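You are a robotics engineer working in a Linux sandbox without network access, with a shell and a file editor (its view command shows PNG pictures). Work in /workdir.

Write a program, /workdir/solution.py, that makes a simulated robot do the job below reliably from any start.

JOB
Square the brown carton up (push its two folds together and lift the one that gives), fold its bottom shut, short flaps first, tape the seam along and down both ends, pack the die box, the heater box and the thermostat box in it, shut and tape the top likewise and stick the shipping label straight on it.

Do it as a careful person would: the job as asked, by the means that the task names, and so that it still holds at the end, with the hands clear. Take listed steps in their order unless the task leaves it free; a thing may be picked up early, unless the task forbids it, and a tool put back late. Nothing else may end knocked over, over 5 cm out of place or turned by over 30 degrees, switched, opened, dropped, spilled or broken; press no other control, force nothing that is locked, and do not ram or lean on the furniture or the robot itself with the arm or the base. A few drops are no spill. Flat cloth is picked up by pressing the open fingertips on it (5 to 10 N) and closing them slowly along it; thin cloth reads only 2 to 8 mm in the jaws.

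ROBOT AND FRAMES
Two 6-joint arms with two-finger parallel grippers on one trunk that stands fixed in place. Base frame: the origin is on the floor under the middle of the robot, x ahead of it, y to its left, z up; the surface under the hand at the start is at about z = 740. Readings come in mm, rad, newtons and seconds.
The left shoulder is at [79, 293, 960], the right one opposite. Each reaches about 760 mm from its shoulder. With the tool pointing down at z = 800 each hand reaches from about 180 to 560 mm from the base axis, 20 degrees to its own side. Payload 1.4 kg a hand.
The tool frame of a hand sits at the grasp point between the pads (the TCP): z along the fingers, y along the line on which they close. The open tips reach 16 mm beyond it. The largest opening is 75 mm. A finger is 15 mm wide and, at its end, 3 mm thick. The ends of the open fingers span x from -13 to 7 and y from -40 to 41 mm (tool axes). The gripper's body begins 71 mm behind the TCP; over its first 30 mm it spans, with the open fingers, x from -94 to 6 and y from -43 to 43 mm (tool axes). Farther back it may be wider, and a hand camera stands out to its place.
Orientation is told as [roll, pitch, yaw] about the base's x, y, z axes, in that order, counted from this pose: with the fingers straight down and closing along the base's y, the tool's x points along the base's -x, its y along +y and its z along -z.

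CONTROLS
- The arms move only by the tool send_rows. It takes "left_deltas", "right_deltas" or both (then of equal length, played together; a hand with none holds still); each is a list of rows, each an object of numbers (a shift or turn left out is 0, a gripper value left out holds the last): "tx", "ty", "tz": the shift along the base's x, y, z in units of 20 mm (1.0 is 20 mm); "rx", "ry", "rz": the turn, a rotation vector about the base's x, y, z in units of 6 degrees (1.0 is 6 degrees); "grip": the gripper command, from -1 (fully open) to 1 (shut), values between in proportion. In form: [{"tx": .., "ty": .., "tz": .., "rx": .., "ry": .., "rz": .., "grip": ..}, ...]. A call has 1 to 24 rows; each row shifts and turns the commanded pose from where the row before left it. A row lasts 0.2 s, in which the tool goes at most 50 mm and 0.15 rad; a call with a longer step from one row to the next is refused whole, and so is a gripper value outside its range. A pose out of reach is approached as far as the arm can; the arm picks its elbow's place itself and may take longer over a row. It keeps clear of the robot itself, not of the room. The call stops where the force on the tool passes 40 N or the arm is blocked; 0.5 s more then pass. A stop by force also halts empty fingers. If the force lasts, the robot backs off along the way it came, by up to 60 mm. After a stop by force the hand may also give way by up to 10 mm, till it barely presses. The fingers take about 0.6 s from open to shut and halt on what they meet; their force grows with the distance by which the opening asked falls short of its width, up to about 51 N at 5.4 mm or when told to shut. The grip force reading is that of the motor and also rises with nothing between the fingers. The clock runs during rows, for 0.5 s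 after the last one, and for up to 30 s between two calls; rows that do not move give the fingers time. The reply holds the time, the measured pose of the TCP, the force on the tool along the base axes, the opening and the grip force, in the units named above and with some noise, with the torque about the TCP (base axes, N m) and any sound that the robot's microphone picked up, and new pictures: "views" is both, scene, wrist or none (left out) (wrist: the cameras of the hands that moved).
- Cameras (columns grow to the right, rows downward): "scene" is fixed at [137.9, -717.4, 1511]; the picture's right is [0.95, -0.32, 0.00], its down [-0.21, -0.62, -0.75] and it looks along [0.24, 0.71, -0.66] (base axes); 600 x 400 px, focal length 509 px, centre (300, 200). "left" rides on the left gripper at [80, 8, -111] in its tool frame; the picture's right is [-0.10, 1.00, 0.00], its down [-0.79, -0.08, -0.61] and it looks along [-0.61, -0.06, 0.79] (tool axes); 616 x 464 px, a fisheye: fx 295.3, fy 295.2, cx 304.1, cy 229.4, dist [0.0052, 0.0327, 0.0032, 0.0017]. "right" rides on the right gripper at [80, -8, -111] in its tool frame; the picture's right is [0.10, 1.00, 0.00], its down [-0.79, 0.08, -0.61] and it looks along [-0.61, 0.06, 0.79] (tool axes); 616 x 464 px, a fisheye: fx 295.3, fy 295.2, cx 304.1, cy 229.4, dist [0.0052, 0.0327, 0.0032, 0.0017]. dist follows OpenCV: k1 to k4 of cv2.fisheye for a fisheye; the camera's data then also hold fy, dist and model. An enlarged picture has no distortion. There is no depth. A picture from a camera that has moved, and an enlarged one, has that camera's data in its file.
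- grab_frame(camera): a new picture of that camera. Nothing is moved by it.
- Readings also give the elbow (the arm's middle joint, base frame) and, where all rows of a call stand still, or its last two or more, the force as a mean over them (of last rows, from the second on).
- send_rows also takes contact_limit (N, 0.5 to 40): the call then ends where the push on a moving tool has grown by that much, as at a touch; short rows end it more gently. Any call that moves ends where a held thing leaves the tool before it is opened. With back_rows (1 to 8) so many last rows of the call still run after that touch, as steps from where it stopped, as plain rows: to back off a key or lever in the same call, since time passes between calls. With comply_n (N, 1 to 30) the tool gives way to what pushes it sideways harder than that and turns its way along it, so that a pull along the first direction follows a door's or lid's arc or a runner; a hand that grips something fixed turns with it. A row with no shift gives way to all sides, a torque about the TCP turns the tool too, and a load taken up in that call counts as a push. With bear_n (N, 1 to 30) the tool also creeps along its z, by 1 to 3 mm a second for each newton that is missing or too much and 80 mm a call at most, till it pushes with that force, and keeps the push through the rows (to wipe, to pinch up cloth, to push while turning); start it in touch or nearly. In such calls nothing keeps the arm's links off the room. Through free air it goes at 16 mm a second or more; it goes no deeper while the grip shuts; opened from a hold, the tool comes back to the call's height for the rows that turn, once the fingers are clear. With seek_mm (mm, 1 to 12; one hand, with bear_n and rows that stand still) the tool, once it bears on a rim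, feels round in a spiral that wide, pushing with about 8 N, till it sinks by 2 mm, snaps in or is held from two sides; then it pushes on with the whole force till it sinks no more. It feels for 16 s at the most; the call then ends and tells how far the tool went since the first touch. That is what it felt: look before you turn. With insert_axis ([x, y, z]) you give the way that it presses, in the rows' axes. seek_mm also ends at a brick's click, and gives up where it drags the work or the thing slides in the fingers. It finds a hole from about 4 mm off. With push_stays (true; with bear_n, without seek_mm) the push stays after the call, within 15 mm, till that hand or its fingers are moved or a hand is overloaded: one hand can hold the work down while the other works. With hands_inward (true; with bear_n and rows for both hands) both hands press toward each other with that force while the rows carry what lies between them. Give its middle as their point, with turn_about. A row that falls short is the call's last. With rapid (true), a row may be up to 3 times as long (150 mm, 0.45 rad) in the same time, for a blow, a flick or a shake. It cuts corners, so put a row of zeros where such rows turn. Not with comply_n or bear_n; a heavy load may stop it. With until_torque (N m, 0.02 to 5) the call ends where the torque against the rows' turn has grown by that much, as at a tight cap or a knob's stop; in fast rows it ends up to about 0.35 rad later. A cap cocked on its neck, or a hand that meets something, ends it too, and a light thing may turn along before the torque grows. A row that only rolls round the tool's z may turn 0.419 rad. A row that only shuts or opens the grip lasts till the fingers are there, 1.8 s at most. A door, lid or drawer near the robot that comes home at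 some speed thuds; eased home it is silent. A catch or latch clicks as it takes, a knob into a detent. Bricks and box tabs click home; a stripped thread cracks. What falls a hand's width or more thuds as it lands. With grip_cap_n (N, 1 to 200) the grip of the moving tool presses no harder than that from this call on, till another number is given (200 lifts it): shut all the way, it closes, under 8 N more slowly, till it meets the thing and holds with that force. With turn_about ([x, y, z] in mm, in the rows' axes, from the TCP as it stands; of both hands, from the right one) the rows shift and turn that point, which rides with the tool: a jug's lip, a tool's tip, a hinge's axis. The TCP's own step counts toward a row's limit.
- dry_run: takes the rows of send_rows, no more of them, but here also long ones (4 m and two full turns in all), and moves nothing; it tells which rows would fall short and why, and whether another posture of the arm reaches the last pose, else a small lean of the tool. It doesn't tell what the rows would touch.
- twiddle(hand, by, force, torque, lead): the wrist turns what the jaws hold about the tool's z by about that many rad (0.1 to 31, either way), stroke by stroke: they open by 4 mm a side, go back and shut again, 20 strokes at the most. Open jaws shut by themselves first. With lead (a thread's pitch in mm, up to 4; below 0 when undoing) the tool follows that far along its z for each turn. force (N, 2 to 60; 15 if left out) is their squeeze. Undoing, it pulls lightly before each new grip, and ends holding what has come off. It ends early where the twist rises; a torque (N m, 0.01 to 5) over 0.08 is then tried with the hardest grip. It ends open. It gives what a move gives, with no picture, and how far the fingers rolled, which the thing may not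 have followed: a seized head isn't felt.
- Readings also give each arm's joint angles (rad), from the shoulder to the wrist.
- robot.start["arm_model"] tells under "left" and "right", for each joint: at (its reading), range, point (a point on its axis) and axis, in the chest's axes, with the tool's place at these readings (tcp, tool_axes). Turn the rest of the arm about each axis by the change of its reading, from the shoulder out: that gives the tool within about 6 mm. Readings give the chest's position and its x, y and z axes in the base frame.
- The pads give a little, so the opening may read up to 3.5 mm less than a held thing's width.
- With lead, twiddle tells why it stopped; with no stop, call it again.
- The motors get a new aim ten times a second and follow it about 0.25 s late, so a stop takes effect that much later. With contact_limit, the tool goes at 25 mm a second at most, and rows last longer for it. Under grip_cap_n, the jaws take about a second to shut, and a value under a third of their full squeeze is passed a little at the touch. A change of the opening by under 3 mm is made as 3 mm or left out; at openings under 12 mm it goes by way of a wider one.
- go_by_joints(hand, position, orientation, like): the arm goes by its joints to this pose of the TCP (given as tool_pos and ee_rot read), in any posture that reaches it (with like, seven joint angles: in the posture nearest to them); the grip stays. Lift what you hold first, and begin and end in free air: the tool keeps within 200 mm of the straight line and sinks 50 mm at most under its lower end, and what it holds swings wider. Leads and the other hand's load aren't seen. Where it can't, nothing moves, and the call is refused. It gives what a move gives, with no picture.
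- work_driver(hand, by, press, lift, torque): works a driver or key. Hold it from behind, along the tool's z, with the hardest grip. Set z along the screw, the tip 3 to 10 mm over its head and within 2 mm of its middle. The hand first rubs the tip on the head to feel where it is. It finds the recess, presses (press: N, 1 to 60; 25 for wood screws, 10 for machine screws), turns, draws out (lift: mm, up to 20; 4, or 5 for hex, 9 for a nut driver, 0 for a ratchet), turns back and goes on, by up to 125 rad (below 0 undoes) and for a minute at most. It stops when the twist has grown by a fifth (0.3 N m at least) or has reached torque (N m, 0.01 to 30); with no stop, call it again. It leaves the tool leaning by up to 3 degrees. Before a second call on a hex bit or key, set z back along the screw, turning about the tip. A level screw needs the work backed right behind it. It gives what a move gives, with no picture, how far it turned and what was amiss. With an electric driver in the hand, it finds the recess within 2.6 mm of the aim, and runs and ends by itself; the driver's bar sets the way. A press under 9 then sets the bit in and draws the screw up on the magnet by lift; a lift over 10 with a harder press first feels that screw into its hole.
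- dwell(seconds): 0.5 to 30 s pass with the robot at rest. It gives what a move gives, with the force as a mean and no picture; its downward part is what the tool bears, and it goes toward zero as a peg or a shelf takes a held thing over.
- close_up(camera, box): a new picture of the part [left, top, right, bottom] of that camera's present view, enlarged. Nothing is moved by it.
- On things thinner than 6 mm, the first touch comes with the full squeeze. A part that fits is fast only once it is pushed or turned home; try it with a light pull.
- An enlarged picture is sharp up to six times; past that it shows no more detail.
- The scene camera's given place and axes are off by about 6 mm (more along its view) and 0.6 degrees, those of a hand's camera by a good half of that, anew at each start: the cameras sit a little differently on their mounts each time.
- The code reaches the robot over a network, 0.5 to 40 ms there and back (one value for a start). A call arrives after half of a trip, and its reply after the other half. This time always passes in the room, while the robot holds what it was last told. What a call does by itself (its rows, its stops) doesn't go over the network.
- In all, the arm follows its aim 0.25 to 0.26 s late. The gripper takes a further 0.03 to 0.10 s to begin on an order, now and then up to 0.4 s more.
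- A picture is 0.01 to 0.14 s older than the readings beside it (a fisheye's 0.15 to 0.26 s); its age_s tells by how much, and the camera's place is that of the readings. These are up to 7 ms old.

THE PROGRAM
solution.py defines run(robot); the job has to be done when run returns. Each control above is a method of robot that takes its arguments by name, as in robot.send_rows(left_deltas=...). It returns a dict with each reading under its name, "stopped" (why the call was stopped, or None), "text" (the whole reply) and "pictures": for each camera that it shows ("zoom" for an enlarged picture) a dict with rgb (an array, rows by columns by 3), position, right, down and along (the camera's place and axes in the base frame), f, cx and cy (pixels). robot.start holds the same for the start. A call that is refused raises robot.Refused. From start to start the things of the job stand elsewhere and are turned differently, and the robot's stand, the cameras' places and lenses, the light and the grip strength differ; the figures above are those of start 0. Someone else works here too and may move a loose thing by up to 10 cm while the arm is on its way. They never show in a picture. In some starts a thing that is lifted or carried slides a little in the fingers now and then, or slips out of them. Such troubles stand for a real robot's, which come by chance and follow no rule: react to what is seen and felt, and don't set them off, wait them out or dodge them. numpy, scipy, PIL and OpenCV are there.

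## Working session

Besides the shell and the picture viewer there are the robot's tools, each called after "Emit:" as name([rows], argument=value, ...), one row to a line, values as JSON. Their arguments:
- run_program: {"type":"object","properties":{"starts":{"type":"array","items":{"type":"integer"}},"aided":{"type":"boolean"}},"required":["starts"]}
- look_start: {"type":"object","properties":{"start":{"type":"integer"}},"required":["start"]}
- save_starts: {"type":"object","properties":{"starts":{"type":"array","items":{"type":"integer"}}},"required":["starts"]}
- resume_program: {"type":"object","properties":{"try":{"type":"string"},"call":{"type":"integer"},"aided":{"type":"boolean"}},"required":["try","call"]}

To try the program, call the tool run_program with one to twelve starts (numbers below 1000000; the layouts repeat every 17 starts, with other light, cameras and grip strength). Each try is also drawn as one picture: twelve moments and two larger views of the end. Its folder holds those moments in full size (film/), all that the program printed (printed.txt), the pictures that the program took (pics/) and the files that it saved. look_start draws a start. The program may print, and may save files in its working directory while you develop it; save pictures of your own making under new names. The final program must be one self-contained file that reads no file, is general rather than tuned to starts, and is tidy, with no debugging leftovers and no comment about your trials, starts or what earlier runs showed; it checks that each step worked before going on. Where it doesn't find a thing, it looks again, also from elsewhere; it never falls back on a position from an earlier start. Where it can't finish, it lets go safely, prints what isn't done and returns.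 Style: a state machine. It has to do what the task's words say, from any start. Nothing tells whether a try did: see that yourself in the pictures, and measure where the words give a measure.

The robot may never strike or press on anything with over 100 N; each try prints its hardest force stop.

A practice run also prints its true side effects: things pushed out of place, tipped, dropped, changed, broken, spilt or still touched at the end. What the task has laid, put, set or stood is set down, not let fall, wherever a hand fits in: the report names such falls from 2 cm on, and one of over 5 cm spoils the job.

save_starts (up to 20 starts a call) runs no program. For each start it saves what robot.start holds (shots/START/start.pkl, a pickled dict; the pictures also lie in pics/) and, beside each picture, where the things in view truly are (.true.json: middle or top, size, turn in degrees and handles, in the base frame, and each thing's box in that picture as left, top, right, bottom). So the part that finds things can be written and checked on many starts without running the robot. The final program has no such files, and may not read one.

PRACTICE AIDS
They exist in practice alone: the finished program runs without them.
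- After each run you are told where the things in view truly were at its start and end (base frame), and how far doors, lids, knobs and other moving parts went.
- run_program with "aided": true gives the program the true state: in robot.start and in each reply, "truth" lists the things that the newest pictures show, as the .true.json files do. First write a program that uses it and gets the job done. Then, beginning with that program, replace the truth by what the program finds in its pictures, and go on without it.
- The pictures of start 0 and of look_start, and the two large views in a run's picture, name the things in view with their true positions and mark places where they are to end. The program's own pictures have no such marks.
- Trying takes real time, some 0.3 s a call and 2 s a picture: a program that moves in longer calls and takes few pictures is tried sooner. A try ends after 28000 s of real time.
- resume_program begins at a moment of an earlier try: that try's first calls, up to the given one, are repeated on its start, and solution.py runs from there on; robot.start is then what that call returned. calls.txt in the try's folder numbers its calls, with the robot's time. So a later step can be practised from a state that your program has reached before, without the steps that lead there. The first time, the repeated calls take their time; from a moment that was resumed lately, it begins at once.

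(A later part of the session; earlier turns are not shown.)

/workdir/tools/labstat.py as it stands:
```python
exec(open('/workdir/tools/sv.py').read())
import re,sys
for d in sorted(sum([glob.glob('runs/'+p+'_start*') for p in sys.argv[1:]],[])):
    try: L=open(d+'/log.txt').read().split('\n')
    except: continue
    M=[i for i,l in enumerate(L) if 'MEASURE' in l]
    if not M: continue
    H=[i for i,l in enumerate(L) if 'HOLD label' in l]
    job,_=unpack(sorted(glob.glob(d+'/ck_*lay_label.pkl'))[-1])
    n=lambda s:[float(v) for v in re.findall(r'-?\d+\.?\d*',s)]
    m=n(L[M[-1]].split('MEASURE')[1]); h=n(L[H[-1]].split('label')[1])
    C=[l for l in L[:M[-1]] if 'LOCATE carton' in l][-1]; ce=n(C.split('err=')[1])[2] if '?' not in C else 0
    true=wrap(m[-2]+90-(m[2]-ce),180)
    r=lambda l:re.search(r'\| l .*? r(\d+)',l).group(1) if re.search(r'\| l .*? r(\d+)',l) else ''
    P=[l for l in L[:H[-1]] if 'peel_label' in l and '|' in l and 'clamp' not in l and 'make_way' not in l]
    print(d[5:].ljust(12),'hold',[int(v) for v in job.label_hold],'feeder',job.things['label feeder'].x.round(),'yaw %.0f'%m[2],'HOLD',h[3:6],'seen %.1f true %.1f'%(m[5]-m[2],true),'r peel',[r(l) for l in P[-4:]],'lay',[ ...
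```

Emit:
run_program(starts=[76,59,81,70,66,67,68,69], aided=true)

```text
start 76: the program ran to its end; ended at 1773 s after 1074 calls; force stops 0; side effects: none; picture: runs/120_start76/film.png
truly, at the start (base frame, mm): brown carton middle [412.0, -149.0, 742.0], turned -93.0 degrees; die box middle [450.0, 51.0, 760.0], turned 145.0 degrees; brown carton inside top [367.0, -146.0, 813.0], turned -93.0 degrees; heater box middle [411.0, 180.0, 758.0], turned 82.0 degrees; thermostat box middle [645.0, 18.0, 759.0], turned 116.0 degrees; shipping label middle [587.0, 185.0, 815.0], turned -90.0 degrees; brown carton left bottom flap middle [331.0, -114.0, 748.0], turned to 0.0 degrees (shut 90.0, open 0.0); brown carton front bottom flap middle [326.0, -144.0, 742.0], turned to 0.0 degrees (shut 90.0, open 0.0); brown carton left wall middle [413.0, -119.0, 748.0], turned to 2.0 degrees (shut 90.0, open 0.0); brown carton back bottom flap middle [318.0, -284.0, 751.0], turned to 0.0 degrees (shut 90.0, open 0.0); brown carton back wall middle [404.0, -289.0, 751.0], turned to 178.0 degrees (shut 90.0, open 0.0); brown carton left top flap middle [496.0, -124.0, 748.0], turned to 0.0 degrees (shut 90.0, open 0.0); brown carton front top flap middle [498.0, -154.0, 742.0], turned to 0.0 degrees (shut 90.0, open 0.0); label feeder middle [613.0, 185.0, 777.0], turned -90.0 degrees; brown carton back top flap middle [490.0, -293.0, 751.0], turned to 0.0 degrees (shut 90.0, open 0.0)
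truly, at the end (base frame, mm): brown carton middle [499.0, -123.0, 792.0], turned -90.0 degrees; shipping label middle [402.0, -129.0, 845.0], turned 180.0 degrees; red tape gun middle [533.0, -554.0, 769.0], turned 27.0 degrees; brown carton right wall middle [426.0, -226.0, 792.0], turned to 88.9 degrees (shut 90.0, open 0.0); brown carton right top flap middle [426.0, -190.0, 839.0], turned to 90.0 degrees (shut 90.0, open 0.0)
truly, parts that move: brown carton left bottom flap turns from 90 (shut) to 0 (open) degrees: 0 at the start, 0 to 141.2 on the way, 89.7 at the end; brown carton front bottom flap turns from 90 (shut) to 0 (open) degrees: 0 at the start, -0.4 to 90.4 on the way, 90 at the end; brown carton left wall turns from 90 (shut) to 0 (open) degrees: 2 at the start, 2 to 135 on the way, 88.9 at the end; brown carton back bottom flap turns from 90 (shut) to 0 (open) degrees: 0 at the start, -1.1 to 90.3 on the way, 90 at the end; brown carton back wall turns from 90 (shut) to 0 (open) degrees: 178 at the start, 45 to 178 on the way, 91.1 at the end; brown carton left top flap turns from 90 (shut) to 0 (open) degrees: 0 at the start, 0 to 138.3 on the way, 90 at the end; brown carton front top flap turns from 90 (shut) to 0 (open) degrees: 0 at the start, -1.7 to 90.3 on the way, 90.2 at the end; brown carton back top flap turns from 90 (shut) to 0 (open) degrees: 0 at the start, 0 to 90.4 on the way, 90.3 at the end
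tape end: the right hand was stopped: stopped in row 24 (right hand): the held thing left the tool; the commanded pose is now the measured one
ready gun: the tape gun is no longer where it was
check tape: the tape isn't on the seam
pack: the left hand was stopped: stopped in row 7 (left hand): the held thing left the tool; the commanded pose is now the measured one
tape end: the right hand was stopped: stopped in row 7 (right hand): the held thing left the tool; the commanded pose is now the measured one
check tape: the tape isn't on the seam
The job is done.
calls 1074 t 1773

start 59: the program ran to its end; ended at 1438 s after 887 calls; force stops 0; side effects: none; picture: runs/120_start59/film.png
truly, at the start (base frame, mm): brown carton middle [412.0, -149.0, 742.0], turned -93.0 degrees; die box middle [450.0, 51.0, 760.0], turned 145.0 degrees; brown carton inside top [367.0, -146.0, 813.0], turned -93.0 degrees; heater box middle [411.0, 180.0, 758.0], turned 82.0 degrees; thermostat box middle [645.0, 18.0, 759.0], turned 116.0 degrees; shipping label middle [587.0, 185.0, 815.0], turned -90.0 degrees; brown carton left bottom flap middle [331.0, -114.0, 748.0], turned to 0.0 degrees (shut 90.0, open 0.0); brown carton front bottom flap middle [326.0, -144.0, 742.0], turned to 0.0 degrees (shut 90.0, open 0.0); brown carton left wall middle [413.0, -119.0, 748.0], turned to 2.0 degrees (shut 90.0, open 0.0); brown carton back bottom flap middle [317.0, -284.0, 751.0], turned to 0.0 degrees (shut 90.0, open 0.0); brown carton back wall middle [404.0, -289.0, 751.0], turned to 178.0 degrees (shut 90.0, open 0.0); brown carton left top flap middle [496.0, -124.0, 748.0], turned to 0.0 degrees (shut 90.0, open 0.0); brown carton front top flap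 middle [498.0, -154.0, 742.0], turned to 0.0 degrees (shut 90.0, open 0.0); brown carton back top flap middle [490.0, -294.0, 751.0], turned to 0.0 degrees (shut 90.0, open 0.0); label feeder middle [613.0, 185.0, 777.0], turned -90.0 degrees
truly, at the end (base frame, mm): brown carton middle [495.0, -125.0, 792.0], turned -90.0 degrees; shipping label middle [396.0, -136.0, 845.0], turned 178.0 degrees; red tape gun middle [533.0, -558.0, 769.0], turned 27.0 degrees; brown carton right wall middle [422.0, -228.0, 792.0], turned to 88.8 degrees (shut 90.0, open 0.0); brown carton right top flap middle [422.0, -192.0, 839.0], turned to 89.8 degrees (shut 90.0, open 0.0)
truly, parts that move: brown carton left bottom flap turns from 90 (shut) to 0 (open) degrees: 0 at the start, 0 to 141.5 on the way, 89.7 at the end; brown carton front bottom flap turns from 90 (shut) to 0 (open) degrees: 0 at the start, -0.5 to 90.4 on the way, 90 at the end; brown carton left wall turns from 90 (shut) to 0 (open) degrees: 2 at the start, 2 to 135 on the way, 88.8 at the end; brown carton back bottom flap turns from 90 (shut) to 0 (open) degrees: 0 at the start, -1.5 to 90.3 on the way, 90 at the end; brown carton back wall turns from 90 (shut) to 0 (open) degrees: 178 at the start, 45 to 178 on the way, 91.2 at the end; brown carton left top flap turns from 90 (shut) to 0 (open) degrees: 0 at the start, 0 to 138.6 on the way, 89.8 at the end; brown carton front top flap turns from 90 (shut) to 0 (open) degrees: 0 at the start, -1.9 to 90.4 on the way, 90.2 at the end; brown carton back top flap turns from 90 (shut) to 0 (open) degrees: 0 at the start, -0.1 to 90.4 on the way, 89.8 at the end
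The job is done.
calls 887 t 1438

start 81: the program ran to its end; ended at 1247 s after 789 calls; force stops 0; side effects: none; picture: runs/120_start81/film.png
truly, at the start (base frame, mm): brown carton middle [409.0, -108.0, 742.0], turned -75.0 degrees; die box middle [382.0, 92.0, 760.0], turned -169.0 degrees; brown carton inside top [366.0, -120.0, 813.0], turned -75.0 degrees; heater box middle [477.0, 218.0, 758.0], turned 117.0 degrees; thermostat box middle [521.0, 88.0, 759.0], turned -83.0 degrees; shipping label middle [693.0, 125.0, 815.0], turned -100.0 degrees; brown carton back bottom flap middle [362.0, -265.0, 751.0], turned to 0.0 degrees (shut 90.0, open 0.0); brown carton front bottom flap middle [326.0, -130.0, 742.0], turned to 0.0 degrees (shut 90.0, open 0.0); brown carton left bottom flap middle [322.0, -100.0, 748.0], turned to 0.0 degrees (shut 90.0, open 0.0); brown carton back wall middle [445.0, -243.0, 751.0], turned to 178.0 degrees (shut 90.0, open 0.0); brown carton left wall middle [402.0, -79.0, 748.0], turned to 2.0 degrees (shut 90.0, open 0.0); brown carton back top flap middle [529.0, -221.0, 751.0], turned to 0.0 degrees (shut 90.0, open 0.0); brown carton front top flap middle [493.0, -86.0, 742.0], turned to 0.0 degrees (shut 90.0, open 0.0); brown carton left top flap middle [481.0, -58.0, 748.0], turned to 0.0 degrees (shut 90.0, open 0.0); red tape gun middle [535.0, -479.0, 769.0], turned 17.0 degrees
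truly, at the end (base frame, mm): brown carton middle [492.0, -122.0, 792.0], turned -90.0 degrees; shipping label middle [389.0, -127.0, 845.0], turned 179.0 degrees; red tape gun middle [542.0, -480.0, 769.0], turned 18.0 degrees; brown carton right wall middle [420.0, -224.0, 792.0], turned to 88.9 degrees (shut 90.0, open 0.0); brown carton right top flap middle [419.0, -189.0, 839.0], turned to 89.9 degrees (shut 90.0, open 0.0); brown carton front top flap middle [456.0, -121.0, 843.0], turned to 90.2 degrees (shut 90.0, open 0.0); brown carton back top flap middle [384.0, -124.0, 843.0], turned to 90.1 degrees (shut 90.0, open 0.0); brown carton back bottom flap middle [384.0, -124.0, 742.0], turned to 90.0 degrees (shut 90.0, open 0.0); brown carton back wall middle [348.0, -124.0, 792.0], turned to 91.1 degrees (shut 90.0, open 0.0)
truly, parts that move: brown carton back bottom flap turns from 90 (shut) to 0 (open) degrees: 0 at the start, -0.2 to 90.3 on the way, 90 at the end; brown carton front bottom flap turns from 90 (shut) to 0 (open) degrees: 0 at the start, 0 to 90.4 on the way, 90 at the end; brown carton left bottom flap turns from 90 (shut) to 0 (open) degrees: 0 at the start, 0 to 140.8 on the way, 89.7 at the end; brown carton back wall turns from 90 (shut) to 0 (open) degrees: 178 at the start, 45 to 178 on the way, 91.1 at the end; brown carton left wall turns from 90 (shut) to 0 (open) degrees: 2 at the start, 2 to 135 on the way, 88.9 at the end; brown carton back top flap turns from 90 (shut) to 0 (open) degrees: 0 at the start, -0.3 to 90.4 on the way, 90.1 at the end; brown carton front top flap turns from 90 (shut) to 0 (open) degrees: 0 at the start, -2.1 to 90.4 on the way, 90.2 at the end; brown carton left top flap turns from 90 (shut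) to 0 (open) degrees: 0 at the start, 0 to 138.4 on the way, 89.9 at the end
The job is done.
calls 789 t 1247

start 70: the program ran to its end; ended at 1421 s after 922 calls; force stops 0; side effects: none; picture: runs/120_start70/film.png
truly, at the start (base frame, mm): brown carton middle [430.0, -14.0, 742.0], turned -98.0 degrees; die box middle [592.0, 103.0, 760.0], turned -47.0 degrees; brown carton inside top [386.0, -8.0, 813.0], turned -98.0 degrees; heater box middle [343.0, 170.0, 758.0], turned -16.0 degrees; thermostat box middle [296.0, 374.0, 759.0], turned -28.0 degrees; shipping label middle [463.0, 330.0, 815.0], turned -116.0 degrees; brown carton front bottom flap middle [345.0, -3.0, 742.0], turned to 0.0 degrees (shut 90.0, open 0.0); brown carton left bottom flap middle [353.0, 26.0, 748.0], turned to 0.0 degrees (shut 90.0, open 0.0); brown carton back bottom flap middle [327.0, -142.0, 751.0], turned to 0.0 degrees (shut 90.0, open 0.0); label feeder middle [486.0, 319.0, 777.0], turned -116.0 degrees; brown carton left wall middle [434.0, 16.0, 748.0], turned to 2.0 degrees (shut 90.0, open 0.0); brown carton back wall middle [412.0, -153.0, 751.0], turned to 178.0 degrees (shut 90.0, open 0.0); brown carton left top flap middle [516.0, 5.0, 748.0], turned to 0.0 degrees (shut 90.0, open 0.0); brown carton front top flap middle [516.0, -26.0, 742.0], turned to 0.0 degrees (shut 90.0, open 0.0); brown carton back top flap middle [498.0, -164.0, 751.0], turned to 0.0 degrees (shut 90.0, open 0.0); red tape gun middle [392.0, -423.0, 769.0], turned 6.0 degrees
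truly, at the end (base frame, mm): brown carton middle [478.0, -115.0, 792.0], turned -89.0 degrees; shipping label middle [381.0, -128.0, 845.0], turned -179.0 degrees; red tape gun middle [399.0, -423.0, 769.0], turned 6.0 degrees; label feeder middle [486.0, 319.0, 777.0], turned -116.0 degrees; brown carton right wall middle [407.0, -219.0, 792.0], turned to 88.9 degrees (shut 90.0, open 0.0); brown carton right top flap middle [407.0, -183.0, 839.0], turned to 90.0 degrees (shut 90.0, open 0.0); brown carton back wall middle [335.0, -119.0, 792.0], turned to 91.1 degrees (shut 90.0, open 0.0); brown carton back top flap middle [370.0, -119.0, 843.0], turned to 90.3 degrees (shut 90.0, open 0.0); brown carton front top flap middle [443.0, -115.0, 843.0], turned to 90.2 degrees (shut 90.0, open 0.0); brown carton left wall middle [405.0, -15.0, 792.0], turned to 88.9 degrees (shut 90.0, open 0.0); brown carton left top flap middle [406.0, -51.0, 839.0], turned to 90.0 degrees (shut 90.0, open 0.0); leaflet middle [718.0, -209.0, 873.0], turned -97.0 degrees
truly, parts that move: brown carton front bottom flap turns from 90 (shut) to 0 (open) degrees: 0 at the start, 0 to 90.4 on the way, 90 at the end; brown carton left bottom flap turns from 90 (shut) to 0 (open) degrees: 0 at the start, 0 to 140.6 on the way, 89.7 at the end; brown carton back bottom flap turns from 90 (shut) to 0 (open) degrees: 0 at the start, -0.1 to 90.4 on the way, 90 at the end; brown carton left wall turns from 90 (shut) to 0 (open) degrees: 2 at the start, 2 to 135 on the way, 88.9 at the end; brown carton back wall turns from 90 (shut) to 0 (open) degrees: 178 at the start, 45 to 178 on the way, 91.1 at the end; brown carton left top flap turns from 90 (shut) to 0 (open) degrees: 0 at the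 start, 0 to 138.3 on the way, 90 at the end; brown carton front top flap turns from 90 (shut) to 0 (open) degrees: 0 at the start, -1.7 to 90.4 on the way, 90.2 at the end; brown carton back top flap turns from 90 (shut) to 0 (open) degrees: 0 at the start, -1.9 to 90.3 on the way, 90.3 at the end
pack: the die box isn't in the fingers
pack: the left hand was stopped: stopped in row 4 (left hand): the held thing left the tool; the commanded pose is now the measured one
find box: the die box has slipped out of the fingers
The job is done.
calls 922 t 1421

start 66: the program ran to its end; ended at 1401 s after 845 calls; force stops 0; side effects: none; picture: runs/120_start66/film.png
truly, at the start (base frame, mm): brown carton middle [337.0, -79.0, 742.0], turned -123.0 degrees; die box middle [240.0, 128.0, 760.0], turned -69.0 degrees; brown carton inside top [300.0, -55.0, 813.0], turned -123.0 degrees; heater box middle [309.0, 338.0, 758.0], turned 105.0 degrees; thermostat box middle [362.0, 154.0, 759.0], turned 119.0 degrees; shipping label middle [481.0, 168.0, 815.0], turned -89.0 degrees; brown carton left bottom flap middle [284.0, -9.0, 748.0], turned to 0.0 degrees (shut 90.0, open 0.0); brown carton front bottom flap middle [265.0, -32.0, 742.0], turned to 0.0 degrees (shut 90.0, open 0.0); brown carton left wall middle [353.0, -54.0, 748.0], turned to 2.0 degrees (shut 90.0, open 0.0); label feeder middle [507.0, 168.0, 777.0], turned -89.0 degrees; brown carton back bottom flap middle [188.0, -149.0, 751.0], turned to 0.0 degrees (shut 90.0, open 0.0); brown carton back wall middle [261.0, -196.0, 751.0], turned to 178.0 degrees (shut 90.0, open 0.0); brown carton left top flap middle [422.0, -99.0, 748.0], turned to 0.0 degrees (shut 90.0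, open 0.0); brown carton front top flap middle [409.0, -126.0, 742.0], turned to 0.0 degrees (shut 90.0, open 0.0); brown carton back top flap middle [333.0, -243.0, 751.0], turned to 0.0 degrees (shut 90.0, open 0.0); red tape gun middle [367.0, -413.0, 769.0], turned 15.0 degrees
truly, at the end (base frame, mm): brown carton middle [453.0, -96.0, 792.0], turned -67.0 degrees; shipping label middle [363.0, -136.0, 845.0], turned -158.0 degrees; label feeder middle [507.0, 168.0, 777.0], turned -89.0 degrees
truly, parts that move: brown carton left bottom flap turns from 90 (shut) to 0 (open) degrees: 0 at the start, 0 to 140.1 on the way, 89.7 at the end; brown carton front bottom flap turns from 90 (shut) to 0 (open) degrees: 0 at the start, 0 to 90.4 on the way, 90 at the end; brown carton left wall turns from 90 (shut) to 0 (open) degrees: 2 at the start, 2 to 135 on the way, 89.2 at the end; brown carton back bottom flap turns from 90 (shut) to 0 (open) degrees: 0 at the start, 0 to 90.4 on the way, 90 at the end; brown carton back wall turns from 90 (shut) to 0 (open) degrees: 178 at the start, 45 to 178 on the way, 90.8 at the end; brown carton left top flap turns from 90 (shut) to 0 (open) degrees: 0 at the start, 0 to 138.5 on the way, 90 at the end; brown carton front top flap turns from 90 (shut) to 0 (open) degrees: 0 at the start, -1.9 to 90.4 on the way, 90.3 at the end; brown carton back top flap turns from 90 (shut) to 0 (open) degrees: 0 at the start, -0.3 to 90.4 on the way, 90.3 at the end
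The job is done.
calls 845 t 1401

start 67: the program ran to its end; ended at 1596 s after 958 calls; force stops 0; side effects: none; picture: runs/120_start67/film.png
truly, at the start (base frame, mm): brown carton middle [350.0, -191.0, 742.0], turned -90.0 degrees; die box middle [265.0, 36.0, 760.0], turned 179.0 degrees; brown carton inside top [306.0, -191.0, 813.0], turned -90.0 degrees; heater box middle [318.0, 165.0, 758.0], turned -80.0 degrees; thermostat box middle [375.0, -19.0, 759.0], turned -168.0 degrees; shipping label middle [455.0, 161.0, 815.0], turned -82.0 degrees; brown carton left wall middle [350.0, -161.0, 748.0], turned to 2.0 degrees (shut 90.0, open 0.0); brown carton left top flap middle [433.0, -160.0, 748.0], turned to 0.0 degrees (shut 90.0, open 0.0); brown carton left bottom flap middle [268.0, -161.0, 748.0], turned to 0.0 degrees (shut 90.0, open 0.0); brown carton front top flap middle [437.0, -190.0, 742.0], turned to 0.0 degrees (shut 90.0, open 0.0); brown carton front bottom flap middle [264.0, -191.0, 742.0], turned to 0.0 degrees (shut 90.0, open 0.0); brown carton back wall middle [351.0, -331.0, 751.0], turned to 178.0 degrees (shut 90.0, open 0.0); brown carton back top flap middle [437.0, -330.0, 751.0], turned to 0.0 degrees (shut 90.0, open 0.0); brown carton back bottom flap middle [265.0, -331.0, 751.0], turned to 0.0 degrees (shut 90.0, open 0.0); leaflet middle [633.0, -262.0, 873.0], turned -88.0 degrees; label feeder middle [480.0, 165.0, 777.0], turned -82.0 degrees
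truly, at the end (base frame, mm): brown carton middle [455.0, -89.0, 792.0], turned -65.0 degrees; shipping label middle [364.0, -139.0, 845.0], turned -157.0 degrees; label feeder middle [480.0, 165.0, 777.0], turned -82.0 degrees; brown carton left top flap middle [363.0, -60.0, 839.0], turned to 89.9 degrees (shut 90.0, open 0.0); brown carton left wall middle [348.0, -27.0, 792.0], turned to 89.0 degrees (shut 90.0, open 0.0); brown carton front top flap middle [423.0, -104.0, 843.0], turned to 90.2 degrees (shut 90.0, open 0.0); brown carton back top flap middle [358.0, -136.0, 843.0], turned to 89.9 degrees (shut 90.0, open 0.0)
truly, parts that move: brown carton left wall turns from 90 (shut) to 0 (open) degrees: 2 at the start, 2 to 135 on the way, 89 at the end; brown carton left top flap turns from 90 (shut) to 0 (open) degrees: 0 at the start, 0 to 138.6 on the way, 89.9 at the end; brown carton left bottom flap turns from 90 (shut) to 0 (open) degrees: 0 at the start, 0 to 141.2 on the way, 89.7 at the end; brown carton front top flap turns from 90 (shut) to 0 (open) degrees: 0 at the start, -2.1 to 90.4 on the way, 90.2 at the end; brown carton front bottom flap turns from 90 (shut) to 0 (open) degrees: 0 at the start, 0 to 90.4 on the way, 90 at the end; brown carton back wall turns from 90 (shut) to 0 (open) degrees: 178 at the start, 45 to 178 on the way, 91 at the end; brown carton back top flap turns from 90 (shut) to 0 (open) degrees: 0 at the start, -0.7 to 90.3 on the way, 89.9 at the end; brown carton back bottom flap turns from 90 (shut) to 0 (open) degrees: 0 at the start, 0 to 90.3 on the way, 90 at the end
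tape end: the right hand was stopped: stopped in row 15 (right hand): the held thing left the tool; the commanded pose is now the measured one
check tape: the tape isn't on the seam
fold long flap: the left and right hand was stopped: stopped in row 8 (left hand): the arm was blocked (hand on something outside); the commanded pose is now the measured one
The job is done.
calls 958 t 1596

start 68: the program ran to its end; ended at 1483 s after 917 calls; force stops 0; side effects: none; picture: runs/120_start68/film.png
truly, at the start (base frame, mm): brown carton middle [304.0, -127.0, 742.0], turned -30.0 degrees; die box middle [359.0, 265.0, 760.0], turned -163.0 degrees; brown carton inside top [281.0, -165.0, 813.0], turned -30.0 degrees; heater box middle [245.0, 67.0, 758.0], turned -157.0 degrees; thermostat box middle [384.0, 99.0, 759.0], turned -127.0 degrees; shipping label middle [517.0, 127.0, 815.0], turned -104.0 degrees; brown carton left wall middle [278.0, -112.0, 748.0], turned to 2.0 degrees (shut 90.0, open 0.0); brown carton left top flap middle [320.0, -41.0, 748.0], turned to 0.0 degrees (shut 90.0, open 0.0); brown carton left bottom flap middle [236.0, -183.0, 748.0], turned to 0.0 degrees (shut 90.0, open 0.0); brown carton front top flap middle [348.0, -53.0, 742.0], turned to 0.0 degrees (shut 90.0, open 0.0); brown carton front bottom flap middle [260.0, -201.0, 742.0], turned to 0.0 degrees (shut 90.0, open 0.0); label feeder middle [542.0, 121.0, 777.0], turned -104.0 degrees; brown carton back wall middle [425.0, -198.0, 751.0], turned to 178.0 degrees (shut 90.0, open 0.0); brown carton back top flap middle [468.0, -123.0, 751.0], turned to 0.0 degrees (shut 90.0, open 0.0); brown carton back bottom flap middle [381.0, -272.0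, 751.0], turned to 0.0 degrees (shut 90.0, open 0.0)
truly, at the end (base frame, mm): brown carton middle [460.0, -120.0, 792.0], turned -90.0 degrees; shipping label middle [365.0, -127.0, 846.0], turned -180.0 degrees; red tape gun middle [421.0, -441.0, 769.0], turned 30.0 degrees; brown carton right wall middle [388.0, -223.0, 792.0], turned to 89.0 degrees (shut 90.0, open 0.0); brown carton right top flap middle [388.0, -187.0, 839.0], turned to 89.8 degrees (shut 90.0, open 0.0); brown carton back top flap middle [352.0, -122.0, 843.0], turned to 89.8 degrees (shut 90.0, open 0.0); brown carton back wall middle [316.0, -122.0, 792.0], turned to 91.0 degrees (shut 90.0, open 0.0); brown carton front top flap middle [424.0, -120.0, 843.0], turned to 90.2 degrees (shut 90.0, open 0.0); brown carton back bottom flap middle [352.0, -122.0, 742.0], turned to 90.0 degrees (shut 90.0, open 0.0); leaflet middle [707.0, -221.0, 873.0], turned -88.0 degrees; brown carton left top flap middle [389.0, -55.0, 839.0], turned to 89.8 degrees (shut 90.0, open 0.0); brown carton left bottom flap middle [389.0, -55.0, 745.0], turned to 89.7 degrees (shut 90.0, open 0.0)
truly, parts that move: brown carton left wall turns from 90 (shut) to 0 (open) degrees: 2 at the start, 2 to 135 on the way, 89 at the end; brown carton left top flap turns from 90 (shut) to 0 (open) degrees: 0 at the start, 0 to 138.4 on the way, 89.8 at the end; brown carton left bottom flap turns from 90 (shut) to 0 (open) degrees: 0 at the start, 0 to 141 on the way, 89.7 at the end; brown carton front top flap turns from 90 (shut) to 0 (open) degrees: 0 at the start, -2.9 to 90.4 on the way, 90.2 at the end; brown carton front bottom flap turns from 90 (shut) to 0 (open) degrees: 0 at the start, -0.2 to 90.4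 on the way, 90 at the end; brown carton back wall turns from 90 (shut) to 0 (open) degrees: 178 at the start, 45 to 178 on the way, 91 at the end; brown carton back top flap turns from 90 (shut) to 0 (open) degrees: 0 at the start, 0 to 90.4 on the way, 89.8 at the end; brown carton back bottom flap turns from 90 (shut) to 0 (open) degrees: 0 at the start, -1.6 to 90.3 on the way, 90 at the end
tape end: the right hand was stopped: stopped in row 24 (right hand): the held thing left the tool; the commanded pose is now the measured one
The job is done.
calls 917 t 1483

start 69: the program ran to its end; ended at 1347 s after 854 calls; force stops 0; side effects: none; picture: runs/120_start69/film.png
truly, at the start (base frame, mm): brown carton middle [481.0, -162.0, 742.0], turned -108.0 degrees; die box middle [400.0, 52.0, 760.0], turned 10.0 degrees; brown carton inside top [439.0, -148.0, 813.0], turned -108.0 degrees; heater box middle [386.0, 271.0, 758.0], turned 19.0 degrees; thermostat box middle [522.0, 66.0, 759.0], turned 10.0 degrees; shipping label middle [509.0, 266.0, 815.0], turned -96.0 degrees; brown carton front bottom flap middle [399.0, -136.0, 742.0], turned to 0.0 degrees (shut 90.0, open 0.0); brown carton back bottom flap middle [356.0, -269.0, 751.0], turned to 0.0 degrees (shut 90.0, open 0.0); brown carton left bottom flap middle [412.0, -108.0, 748.0], turned to 0.0 degrees (shut 90.0, open 0.0); brown carton right bottom flap middle [350.0, -298.0, 744.0], turned to -0.0 degrees (shut 90.0, open 0.0); label feeder middle [535.0, 263.0, 777.0], turned -96.0 degrees; brown carton left wall middle [490.0, -134.0, 748.0], turned to 2.0 degrees (shut 90.0, open 0.0); brown carton back wall middle [438.0, -295.0, 751.0], turned to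 178.0 degrees (shut 90.0, open 0.0); brown carton left top flap middle [569.0, -159.0, 748.0], turned to 0.0 degrees (shut 90.0, open 0.0); brown carton front top flap middle [563.0, -189.0, 742.0], turned to 0.0 degrees (shut 90.0, open 0.0); brown carton back top flap middle [520.0, -322.0, 751.0], turned to 0.0 degrees (shut 90.0, open 0.0)
truly, at the end (base frame, mm): brown carton middle [492.0, -119.0, 792.0], turned -89.0 degrees; shipping label middle [390.0, -130.0, 845.0], turned -180.0 degrees
truly, parts that move: brown carton front bottom flap turns from 90 (shut) to 0 (open) degrees: 0 at the start, 0 to 90.4 on the way, 90 at the end; brown carton back bottom flap turns from 90 (shut) to 0 (open) degrees: 0 at the start, 0 to 90.3 on the way, 90 at the end; brown carton left bottom flap turns from 90 (shut) to 0 (open) degrees: 0 at the start, 0 to 141.4 on the way, 89.7 at the end; brown carton right bottom flap turns from 90 (shut) to 0 (open) degrees: -0 at the start, -0 to 139.8 on the way, 89.7 at the end; brown carton left wall turns from 90 (shut) to 0 (open) degrees: 2 at the start, 2 to 135 on the way, 88.9 at the end; brown carton back wall turns from 90 (shut) to 0 (open) degrees: 178 at the start, 45 to 178 on the way, 91.1 at the end; brown carton left top flap turns from 90 (shut) to 0 (open) degrees: 0 at the start, 0 to 138.5 on the way, 90 at the end; brown carton front top flap turns from 90 (shut) to 0 (open) degrees: 0 at the start, -1.7 to 90.4 on the way, 90.3 at the end
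The job is done.
calls 854 t 1347
```

```bash
cd /workdir; tar czf bak/src_120.tgz src; python tools/labstat.py '120*' | cut -c1-220; for s in 76 59; do echo "## $s"; grep -E "drag:[0-9]*<move_box|LOCATE thermo" runs/120_start$s/log.txt | cut -c1-130 | awk '/drag:/{d=1} d' | grep -E "LOCATE|drag:.*(1774|1775|1776|1777)" ; done; grep -B8 -A3 "TROUBLE" runs/120_start70/log.txt | cut -c1-170; grep -B14 -A2 "TROUBLE.*blocked" runs/120_start67/log.txt | cut -c1-200
```

```text
120_start59  hold [-1, 0] feeder [586. 185. -91.] yaw -91 HOLD [2.6, -0.7, 0.5] seen -1.4 true -1.8 r peel ['0', '0', '3', '0'] lay ['1', '1']
120_start66  hold [1, 0] feeder [481. 172. -89.] yaw -66 HOLD [-2.6, 0.2, 0.6] seen -0.7 true -1.7 r peel ['0', '0', '3', '1'] lay ['0', '0']
120_start67  hold [1, 0] feeder [452. 161. -82.] yaw -66 HOLD [-0.6, -0.8, 0.6] seen -1.1 true -1.5 r peel ['0', '0', '4', '1'] lay ['0', '1']
120_start68  hold [-1, 0] feeder [ 515.  126. -103.] yaw -90 HOLD [0.6, 1.3, 0.3] seen 0.7 true 0.1 r peel ['0', '0', '3', '0'] lay ['1', '1']
120_start69  hold [-1, 0] feeder [506. 265. -96.] yaw -89 HOLD [1.3, -0.2, 0.1] seen -0.7 true -1.0 r peel ['0', '0', '4', '0'] lay ['0', '1']
120_start70  hold [-1, -24] feeder [ 457.  326. -115.] yaw -89 HOLD [2.6, 0.9, -0.7] seen 0.7 true 0.4 r peel ['0', '0', '4', '2'] lay ['0', '1']
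120_start76  hold [-1, 0] feeder [582. 180. -91.] yaw -91 HOLD [2.5, -1.2, -0.0] seen 0.1 true 0.8 r peel ['0', '0', '4', '0'] lay ['1', '1']
120_start81  hold [-1, 0] feeder [ 688.  127. -100.] yaw -90 HOLD [2.2, -0.3, 0.8] seen -0.6 true -1.4 r peel ['0', '0', '3', '1'] lay ['1', '0']
## 76
[663] t1147 drag:1774<move_box:1924<ready_box:2235 | l [639 14 781] e[ 1.1 -0.4 2.5] r0 F[-2 1 2] g0
[664] t1148 press:1326<drag:1775<move_box:1924<ready_box | l [638 13 778] e[-0.2 -0.5 -0.2] r0 F[-3 1 6] g0
[665] t1149 press:1329<drag:1775<move_box:1924<ready_box | l [638 13 778] e[-0.2 -0.5 -0.1] r0 F[-3 1 6] g0
[666] t1152 drag:1776<move_box:1924<ready_box:2235 | l [567 -12 781] e[ 4.3 -1.2 3.2] r1 F[ 4 -0 4] g0
   LOCATE thermostat box x=[569.  -8. -64.] err=[-6.6 -4.3 -0.3]
   LOCATE thermostat box x=[ 438.  162. -104.] err=[-4.8 -2.3 -0.3]
## 59
[469] t791 drag:1774<move_box:1924<ready_box:2233 | l [651 7 784] e[ 3.4 -1.2 5.8] r1 F[-1 0 1] g0
[470] t792 press:1326<drag:1775<move_box:1924<ready_box | l [650 7 781] e[ 3.2 -0.6 2.9] r1 F[ 0 -0 6] g0
[471] t793 press:1329<drag:1775<move_box:1924<ready_box | l [651 8 783] e[ 3.5 -0.3 1.6] r1 F[ 1 -2 4] g0
[472] t796 drag:1776<move_box:1924<ready_box:2233 | l [578 -9 748] e[-18.9 7.5 -34.3] r6 F[ 5 -0 -1] g0
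   LOCATE thermostat box x=[653.  21. -68.] err=[-1.8 -0.2 -0.7]
[499] t837 drag:1774<move_box:1924<ready_box:2235 | l [655 19 785] e[ 1.4 -2 6.8] r1 F[ 0 -0 1] g0
[500] t838 press:1326<drag:1775<move_box:1924<ready_box | l [656 18 781] e[ 2.6 -2.3 2.7] r1 F[ 2 -1 6] g0
[501] t839 press:1329<drag:1775<move_box:1924<ready_box | l [656 18 782] e[ 2.6 -2.4 1.2] r1 F[1 1 4] g0
[502] t842 drag:1776<move_box:1924<ready_box:2235 | l [557 -40 748] e[-21.3 14.6 -34.3] r6 F[5 0 0] g0
   LOCATE thermostat box x=[634.   5. -75.] err=[-2.5 -0.4 -0.4]
[513] t862 drag:1774<move_box:1924<ready_box:2233 | l [633 14 789] e[ 1 -1.3 2.6] r0 F[-0 0 2] g0
[514] t863 press:1326<drag:1775<move_box:1924<ready_box | l [632 15 785] e[ 0.5 -0.5 -1 ] r0 F[ 0 -0 8] g0
[515] t864 press:1329<drag:1775<move_box:1924<ready_box | l [632 14 785] e[ 0.5 -0.8 -0.3] r0 F[ 0 0 10] g0
[516] t867 drag:1776<move_box:1924<ready_box:2233 | l [560 -9 787] e[3.4 0.8 2.7] r1 F[ 4 -1 5] g0
   LOCATE thermostat box x=[564. -15. -74.] err=[-2.3 -0.8 -0.5]
   LOCATE thermostat box x=[ 444.  182. -106.] err=[-1.8  2.4 -0.2]
   RECHECK die box x=[ 520.   99. -104.] err=[-0.3 -3.1  0.5] m1.00 s1.00 n61
[458] t731 grasp:1533<take:1554<pack:2247 | l [523 93 809] e[ 4.5 -1.3 1.2] r1 F[-2 0 -0] g75
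[459] t732 grasp:1533<take:1554<pack:2247 | l [521 93 810] e[ 2.8 -1.4 1.7] r1 F[ 2 -1 -1] g75
[460] t733 grasp:1533<take:1554<pack:2247 | l [516 97 805] e[-3.1 2.4 -2.9] r1 F[ 1 -0 -0] g75
[460] t733 grasp:1533<take:1554<pack:2247 | l [516 97 805] e[-3.1 2.4 -2.9] r1 F[ 1 -0 -0] g75
[461] t735 grasp:1534<take:1554<pack:2247 | l [521 87 782] e[ 4 -0.4 3 ] r1 F[0 0 1] g75
[462] t741 grasp:1539<take:1554<pack:2247 | l [518 83 763] e[ 2.5 -0.7 -0.8] r1 F[-0 -0 2] g0
[463] t743 grasp:1543<take:1554<pack:2247 | l [518 82 762] e[ 2.2 -0.8 -1.1] r1 F[-0 -1 2] g75
TROUBLE the die box isn't in the fingers ['pack:2247', 'take:1554', 'grasp:1544']
=== find_box call 463 t743
[464] t745 back_off:1622<recover:1723 | l [524 109 855] e[ 0 1.7 -4.5] r1 F[-0 -0 -2] g75 | r [ 216 -389 1082] e[ 1.8 -0.8 -4.8] r1 F[ 0 1 -2] g0
[465] pic#102 scene C[330,-18,792]y43t90 fb=90 kb=90 lb=90 rb=90
--
   RECHECK die box x=[535.  73. -99.] err=[-1.4 -6.4  0.5] m1.00 s1.00 n62
[497] t792 grasp:1533<take:1554<pack:2247 | l [536 68 806] e[ 2.1 -0.1 -1.6] r0 F[-3 0 1] g75
[498] t793 grasp:1533<take:1554<pack:2247 | l [536 68 808] e[ 1.7 -0.5 0.2] r0 F[ 0 -1 -1] g75
[498] t793 grasp:1533<take:1554<pack:2247 | l [536 68 808] e[ 1.7 -0.5 0.2] r0 F[ 0 -1 -1] g75
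[499] t795 grasp:1534<take:1554<pack:2247 | l [538 62 783] e[5 1.1 4.3] r1 F[-2 1 1] g75
[500] t798 grasp:1539<take:1554<pack:2247 | l [535 57 763] e[ 3.2 0.8 -0.3] r0 F[-0 2 4] g52
[501] TEXT ['stopped in row 4 (left hand): the held thing left the tool; the commanded pose is now the measured one']
[501] t800 take:1555<pack:2247 | l [536 64 805] e[0 0 0] r0 F[ 1 -1 -2] g44
TROUBLE the left hand was stopped: stopped in row 4 (left hand): the held thing left the tool; the commanded pose is now the measured one ['pack:2247', 'take:1555', 'move
=== find_box call 501 t800
[502] t803 back_off:1622<recover:1723 | l [543 79 864] e[6.2 1.6 7.3] r1 F[ 4 -2 -0] g22 | r [ 250 -463 1081] e[-8.6 5 -5.3] r2 F[ 0 0 -2] g0
   REALIGN {'left'}
[504] t805 put:1597<recover:1726 | l [538 57 813] e[ 5.7 -0.5 8 ] r1 F[-0 1 1] g0
[506] t807 put:1598<recover:1726 | l [531 63 809] e[-2.5 1 -3.7] r1 F[-1 0 1] g0
[507] t808 put:1598<recover:1726 | l [532 62 811] e[-1 0.2 -1.4] r0 F[-4 1 -1] g0
[507] t808 put:1598<recover:1726 | l [532 62 811] e[-1 0.2 -1.4] r0 F[-4 1 -1] g0
[508] t809 lower:1581<put:1599<recover:1726 | l [534 61 800] e[ 1.3 -0.7 1.6] r0 F[-1 0 2] g0
[509] t810 lower:1581<put:1599<recover:1726 | l [535 61 795] e[ 2.4 -1.4 8.1] r1 F[2 2 7] g0
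[510] t811 lower:1581<put:1599<recover:1726 | l [536 61 794] e[ 2.6 -1.5 17.2] r1 F[-1 2 8] g0
[511] t812 lower:1581<put:1599<recover:1726 | l [535 60 793] e[ 2.5 -1.8 16.2] r1 F[-2 3 12] g0
TROUBLE the die box has slipped out of the fingers ['recover:1726', 'put:1599', 'lower:1584', 'feel_grip:1559', 'expect:35']
=== find_box call 511 t812
[512] t814 let_go:1591<back_off:1612<recover:1723 | l [562 50 782] e[29.7 -7.8 20.6] r7 F[ 2 1 12] g75
[513] t815 back_off:1622<recover:1723 | l [564 55 792] e[1.4 1.9 0.3] r0 F[ 0 -0 -1] g75 | r [ 243 -456 1096] e[-3.7 4.5 4.5] r1 F[ 0 0 -2] g0
[683] t1184 clamp:1381<shift_carton:1434<turn_carton:144 | l [295 -34 901] e[ 2.1 -0.6 1.4] r2 F[ 0 0 -2] g0 | r [ 479 -213 897] e[ 1.9 3.5 -3.2] r1 F[-2 0 -2] g0
[684] t1187 make_way:775<seek:1235<locate:1241<shift_car | r [ 451 -187 1240] e[-1.2 -0.3 6.9] r1 F[ 1 -0 -0] g0
[685] pic#151 scene C[345,-169,792]y130t90 fb=90 kb=90 lb=90 lt=84 lw=88 rb=90 rt=82
   LOCATE carton x=[ 396. -123.  -50.   92.   -0.    0.    0.   -0.] err=[-2.4 -2.1 -0.4]
[686] t1191 clamp:1361<shift_carton:1434<turn_carton:144 | l [310 -21 900] e[-3.2 1.9 -0.5] r2 F[-2 2 -0] g0 | r [ 475 -225 899] e[-3.8 -1.4 -0.6] r1 F[ 0 -0 0] g0
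[687] pic#152 left C[345,-169,792]y130t90 fb=90 lb=90 lt=84 lw=88 rb=90 rt=82
[688] pic#153 right C[345,-169,792]y130t90 fb=90 lb=90 lt=84 lw=88 rb=90 rt=82
   RECHECK carton x=[ 395. -124.  -51.   93.   -0.   -0.    0.   -0.] err=[-3.1 -2.7 -0.9] m0.89 s0.48 n275
[690] t1194 clamp:1363<shift_carton:1434<turn_carton:144 | l [317 -27 808] e[-0.4 0.4 -1.7] r0 F[ 3 -2 -1] g0
[691] t1195 clamp:1363<shift_carton:1434<turn_carton:144 | r [ 477 -218 809] e[ 1.8 0.2 -0.9] r0 F[-0 -1 1] g0
[691] t1195 clamp:1363<shift_carton:1434<turn_carton:144 | l [317 -27 808] e[-0.5 0.5 -1.6] r0 F[ 3 -1 -0] g0 | r [ 477 -218 809] e[ 1.8 0.2 -0.9] r0 F[-0 -1 1] g0
[692] t1197 clamp:1371<shift_carton:1434<turn_carton:144 | l [330 -42 813] e[-0 1.4 3.4] r0 F[0 2 1] g0 | r [ 461 -208 801] e[-1.7 -4.6 -9.2] r1 F[-0 -2 -1] g0
[693] TEXT ['stopped in row 8 (left hand): the arm was blocked (hand on something outside); the commanded pose is now the measured one']
[693] t1199 clamp:1378<shift_carton:1434<turn_carton:144 | l [305 -51 811] e[0 0 0] r0 F[-1 -1 -0] g0 | r [ 457 -201 809] e[0 0 0] r0 F[ 0 -0 1] g0
TROUBLE the left and right hand was stopped: stopped in row 8 (left hand): the arm was blocked (hand on something outside); the commanded pose is now the measured one ['fold_long_flap:2119', 'turn_car
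=== fold_long_flap call 693 t1199
[694] t1202 back_off:1622<recover:1723 | l [286 -30 926] e[ 2.7 1.6 19.7] r3 F[ 0 0 -2] g0 | r [ 453 -255 884] e[-3.1 2.5 -6.3] r2 F[ 0 1 -1] g0
```

View /workdir/runs/120_start70/film.png

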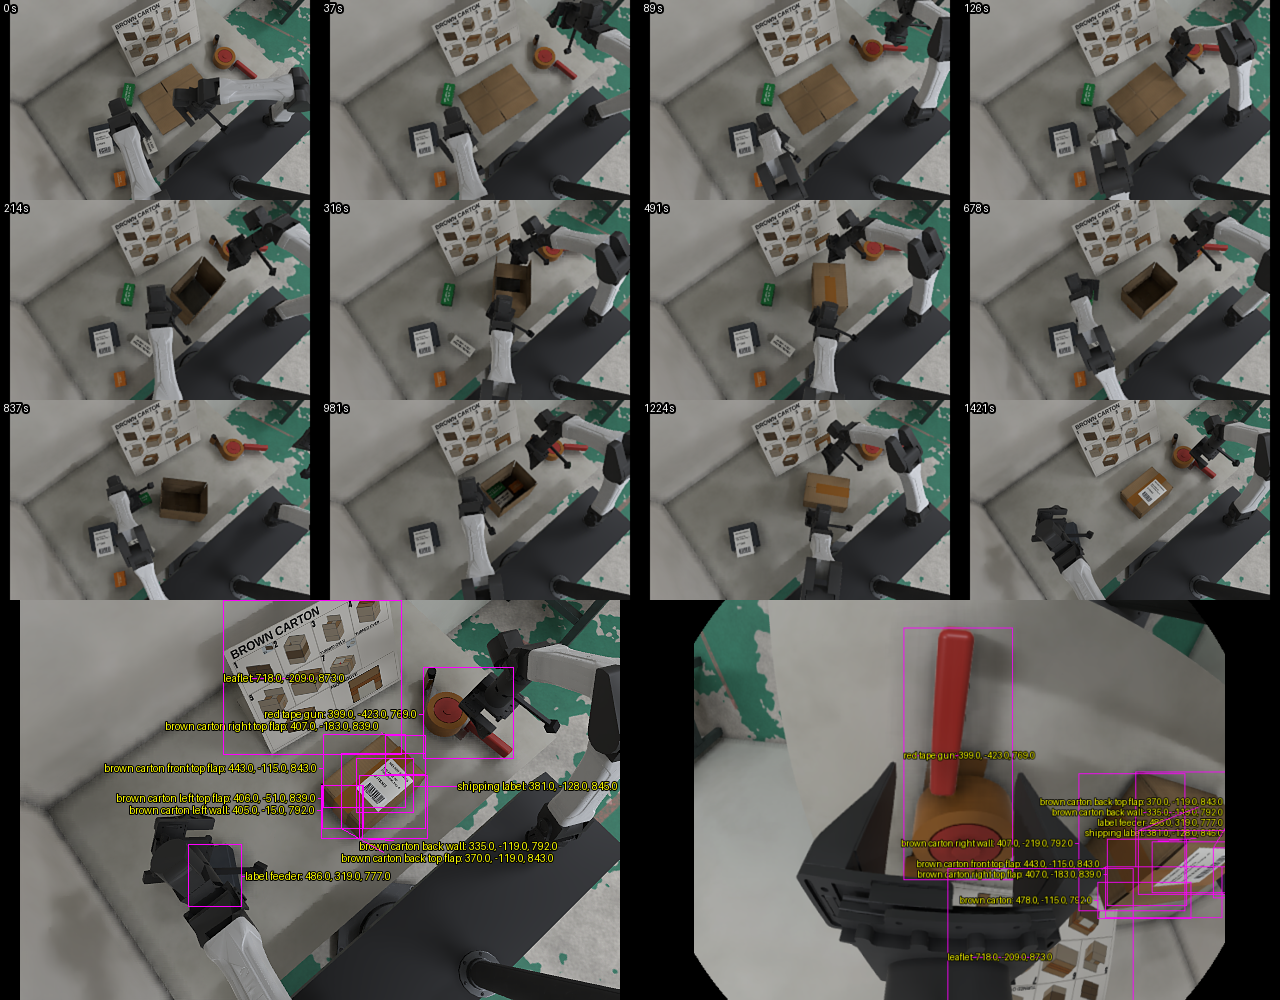

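```bash
cd /workdir; sed -n 150,303p src/b_arm.py
```

```text
class Goal:
    """Where a point of the tool is to go, with the tool's axes and the opening; any push means that it touches."""

    def __init__(self, at=None, R=None, gap=None, push=None, point=TIP, q=None):
        self.at, self.R, self.gap, self.point, self.q = at, R, gap, point, q
        self.touch = push is not None
        self.push = push if self.touch else np.zeros(3)


class Rig:
    """Both arms: turns goals into rows and keeps the readings."""

    def __init__(self, robot):
        self.robot, self.now, self.heard = robot, robot.start, ''
        self.arm, self.nominal = ({h: Arm(h, robot.start) for h in HANDS} for _ in range(2))
        self.sent, self.adrift, self.berth = {}, set(), 0
        for h in HANDS:
            self.rest(h)

    def rest(self, h):
        self.arm[h].rest(self.joints(h))
        self.sent[h] = self.reading(h)

    def realign(self):
        """After a stop the commanded pose isn't known for sure; a move by the joints, in free air, sets it anew."""
        for h in sorted(self.adrift):
            self.adrift.remove(h)
            p, R = self.sent[h]
            self.call('go_by_joints', hand=h, position=p.tolist(), orientation=Rotation.from_matrix(R @ DOWN).as_euler('xyz').tolist(),
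                      like=list(self.now[h + '_joint angles']))
            self.arm[h].observe(self.joints(h))

    def call(self, name, **arguments):
        try:
            reply = getattr(self.robot, name)(**arguments)
        except self.robot.Refused as why:
            raise Trouble(f'the robot refused: {why}') from why
        if 'left_tool_pos' in reply:
            self.now = reply
        self.heard += ''.join(line for line in reply['text'].split('\n') if line.startswith('heard'))
        return reply

    def reading(self, h):
        return V(*self.now[h + '_tool_pos']), Rotation.from_euler('xyz', self.now[h + '_ee_rot']).as_matrix() @ DOWN

    def joints(self, h):
        return self.nominal[h].solve(*self.reading(h))[0]

    def pose(self, h):
        return self.arm[h].pose(self.joints(h))

    def where(self, h, point=TIP):
        p, R = self.pose(h)
        return p + R @ point

    def wanted(self, h, point=TIP):
        p, R = self.arm[h].pose(self.arm[h].q)
        return p + R @ point, R

    def lag(self, h, point=TIP):
        return self.where(h, point) - self.wanted(h, point)[0]

    def balked(self, h, point):
        """Does something hold the hand back?"""
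        lag = self.lag(h, point)
        return norm(lag) > 6 and self.force(h) @ unit(lag) > 11

    def force(self, h):
        return V(*self.now[h + '_contact_force'])

    def gap(self, h):
        return self.now[h + '_finger_gap']

    def leg(self, h, goal, speed, turn):
        """Number of rows to a goal, and the joints as a function of the share of the way."""
        arm = self.arm[h]
        q0, (p0, R0) = arm.q, self.wanted(h, goal.point)
        if goal.q is not None:
            p, R = arm.pose(q0 + np.linspace(0, 1, 6)[:, None]*(goal.q - q0))
            way = np.linalg.norm(np.diff(p + R @ goal.point, axis=0), axis=1).max()*5
            swing = max(norm(log_rot(b @ a.T)) for a, b in zip(R, R[1:]))*5
            return max(way/speed, math.degrees(max(swing, np.abs(goal.q - q0).max()/1.5))/turn)/0.2, lambda s: q0 + s*(goal.q - q0)
        shift = np.zeros(3) if goal.at is None else goal.at - p0
        swing = np.zeros(3) if goal.R is None else log_rot(goal.R @ R0.T)

        def joints(s):
            R = exp_rot(s*swing) @ R0
            q, margin = arm.solve(p0 + s*shift - R @ goal.point, R)
            self.margin = min(self.margin, margin)
            return np.clip(q, arm.low + 0.02, arm.high - 0.02)
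        return max(norm(shift)/speed, math.degrees(norm(swing))/turn)/0.2, joints

    def move(self, speed=230, turn=40, hold=0, settle=0, cap=None, **ways):
        """Moves the named hands through their goals, in step; with settle, till they are that near (mm)."""
        ways = {h: w if isinstance(w, list) else [w] for h, w in ways.items() if w}
        rows = {h: [] for h in ways}
        self.margin = 90.0
        last = max(map(len, ways.values())) - 1
        for k in range(last + 1):
            goals = {h: w[min(k, len(w) - 1)] for h, w in ways.items()}
            legs = {h: self.leg(h, g, speed, turn) for h, g in goals.items()}
            length = max(leg[0] for leg in legs.values())
            head, tail = [0.5]*int(k == 0 and length > 1.5), [0.6, 0.25]*(k == last)
            steps = head + [1.0]*max(k < last, math.ceil(length - sum(head + tail) - 0.05)) + tail
            effort = {h: self.arm[h].effort for h in ways}
            for h, g in goals.items():
                self.arm[h].trim = self.arm[h].trim*g.touch
            for s in np.cumsum(steps)/sum(steps):
                aims = {}
                for h, g in goals.items():
                    arm, q = self.arm[h], legs[h][1](s)
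                    wound = (1 - s)*effort[h] + s*arm.windup(q, g.push, g.point)
                    aims[h] = self.nominal[h].pose(arm.aim(q, wound, g.touch))
                self.add_rows(rows, aims, goals)
        self.send({h: r + [{'tx': 0.0}]*hold for h, r in rows.items()}, **({'grip_cap_n': cap} if cap else {}))
        free = [h for h, g in goals.items() if not (g.touch or self.balked(h, g.point))]
        for h in goals:
            if h in free and h not in self.adrift:
                self.arm[h].observe(self.joints(h))
            self.arm[h].seen = self.joints(h)
        for _ in range(3*bool(settle)):
            off = {h: Goal(point=goals[h].point) for h in free if norm(self.lag(h, goals[h].point)) > settle}
            if off:
                self.move(**off)

    def steer(self, h, normals=(), point=TIP, gain=0.6):
        self.arm[h].steer(self.joints(h), normals, point, gain)

    def add_rows(self, rows, aims, goals):
        steps = {h: np.concatenate([(p - self.sent[h][0])/20, np.degrees(log_rot(R @ self.sent[h][1].T))/6])
                 for h, (p, R) in aims.items()}
        parts = math.ceil(max(max(norm(s[:3])/2.48, norm(s[3:])/1.42, 1e-6) for s in steps.values()))
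        for h, step in steps.items():
            row = dict(zip(('tx', 'ty', 'tz', 'rx', 'ry', 'rz'), map(float, step/parts)))
            if goals[h].gap is not None:
                row['grip'] = float(np.clip(1 - goals[h].gap/37.5, -1, 1))
            rows[h] += [row]*parts
            self.sent[h] = aims[h]

    def send(self, rows, **options):
        for i in range(0, len(next(iter(rows.values()))), 24):
            reply = self.call('send_rows', **{h + '_deltas': r[i:i + 24] for h, r in rows.items()}, **options)
            for h in HANDS:
                self.arm[h].gap = self.gap(h)
            if reply['stopped'] or 'out of reach' in reply['text']:
                for h in rows:
                    self.arm[h].restraint += 0.15*(f'({h} hand): the arm was blocked' in reply['text'] and self.arm[h].effort.any())
                    self.rest(h)
                self.adrift |= set(rows)
                self.berth += 6*("robot's body" in reply['text'])
                raise Trouble(f"the {' and '.join(rows)} hand was stopped: {reply['stopped'] or 'out of reach'}")
```

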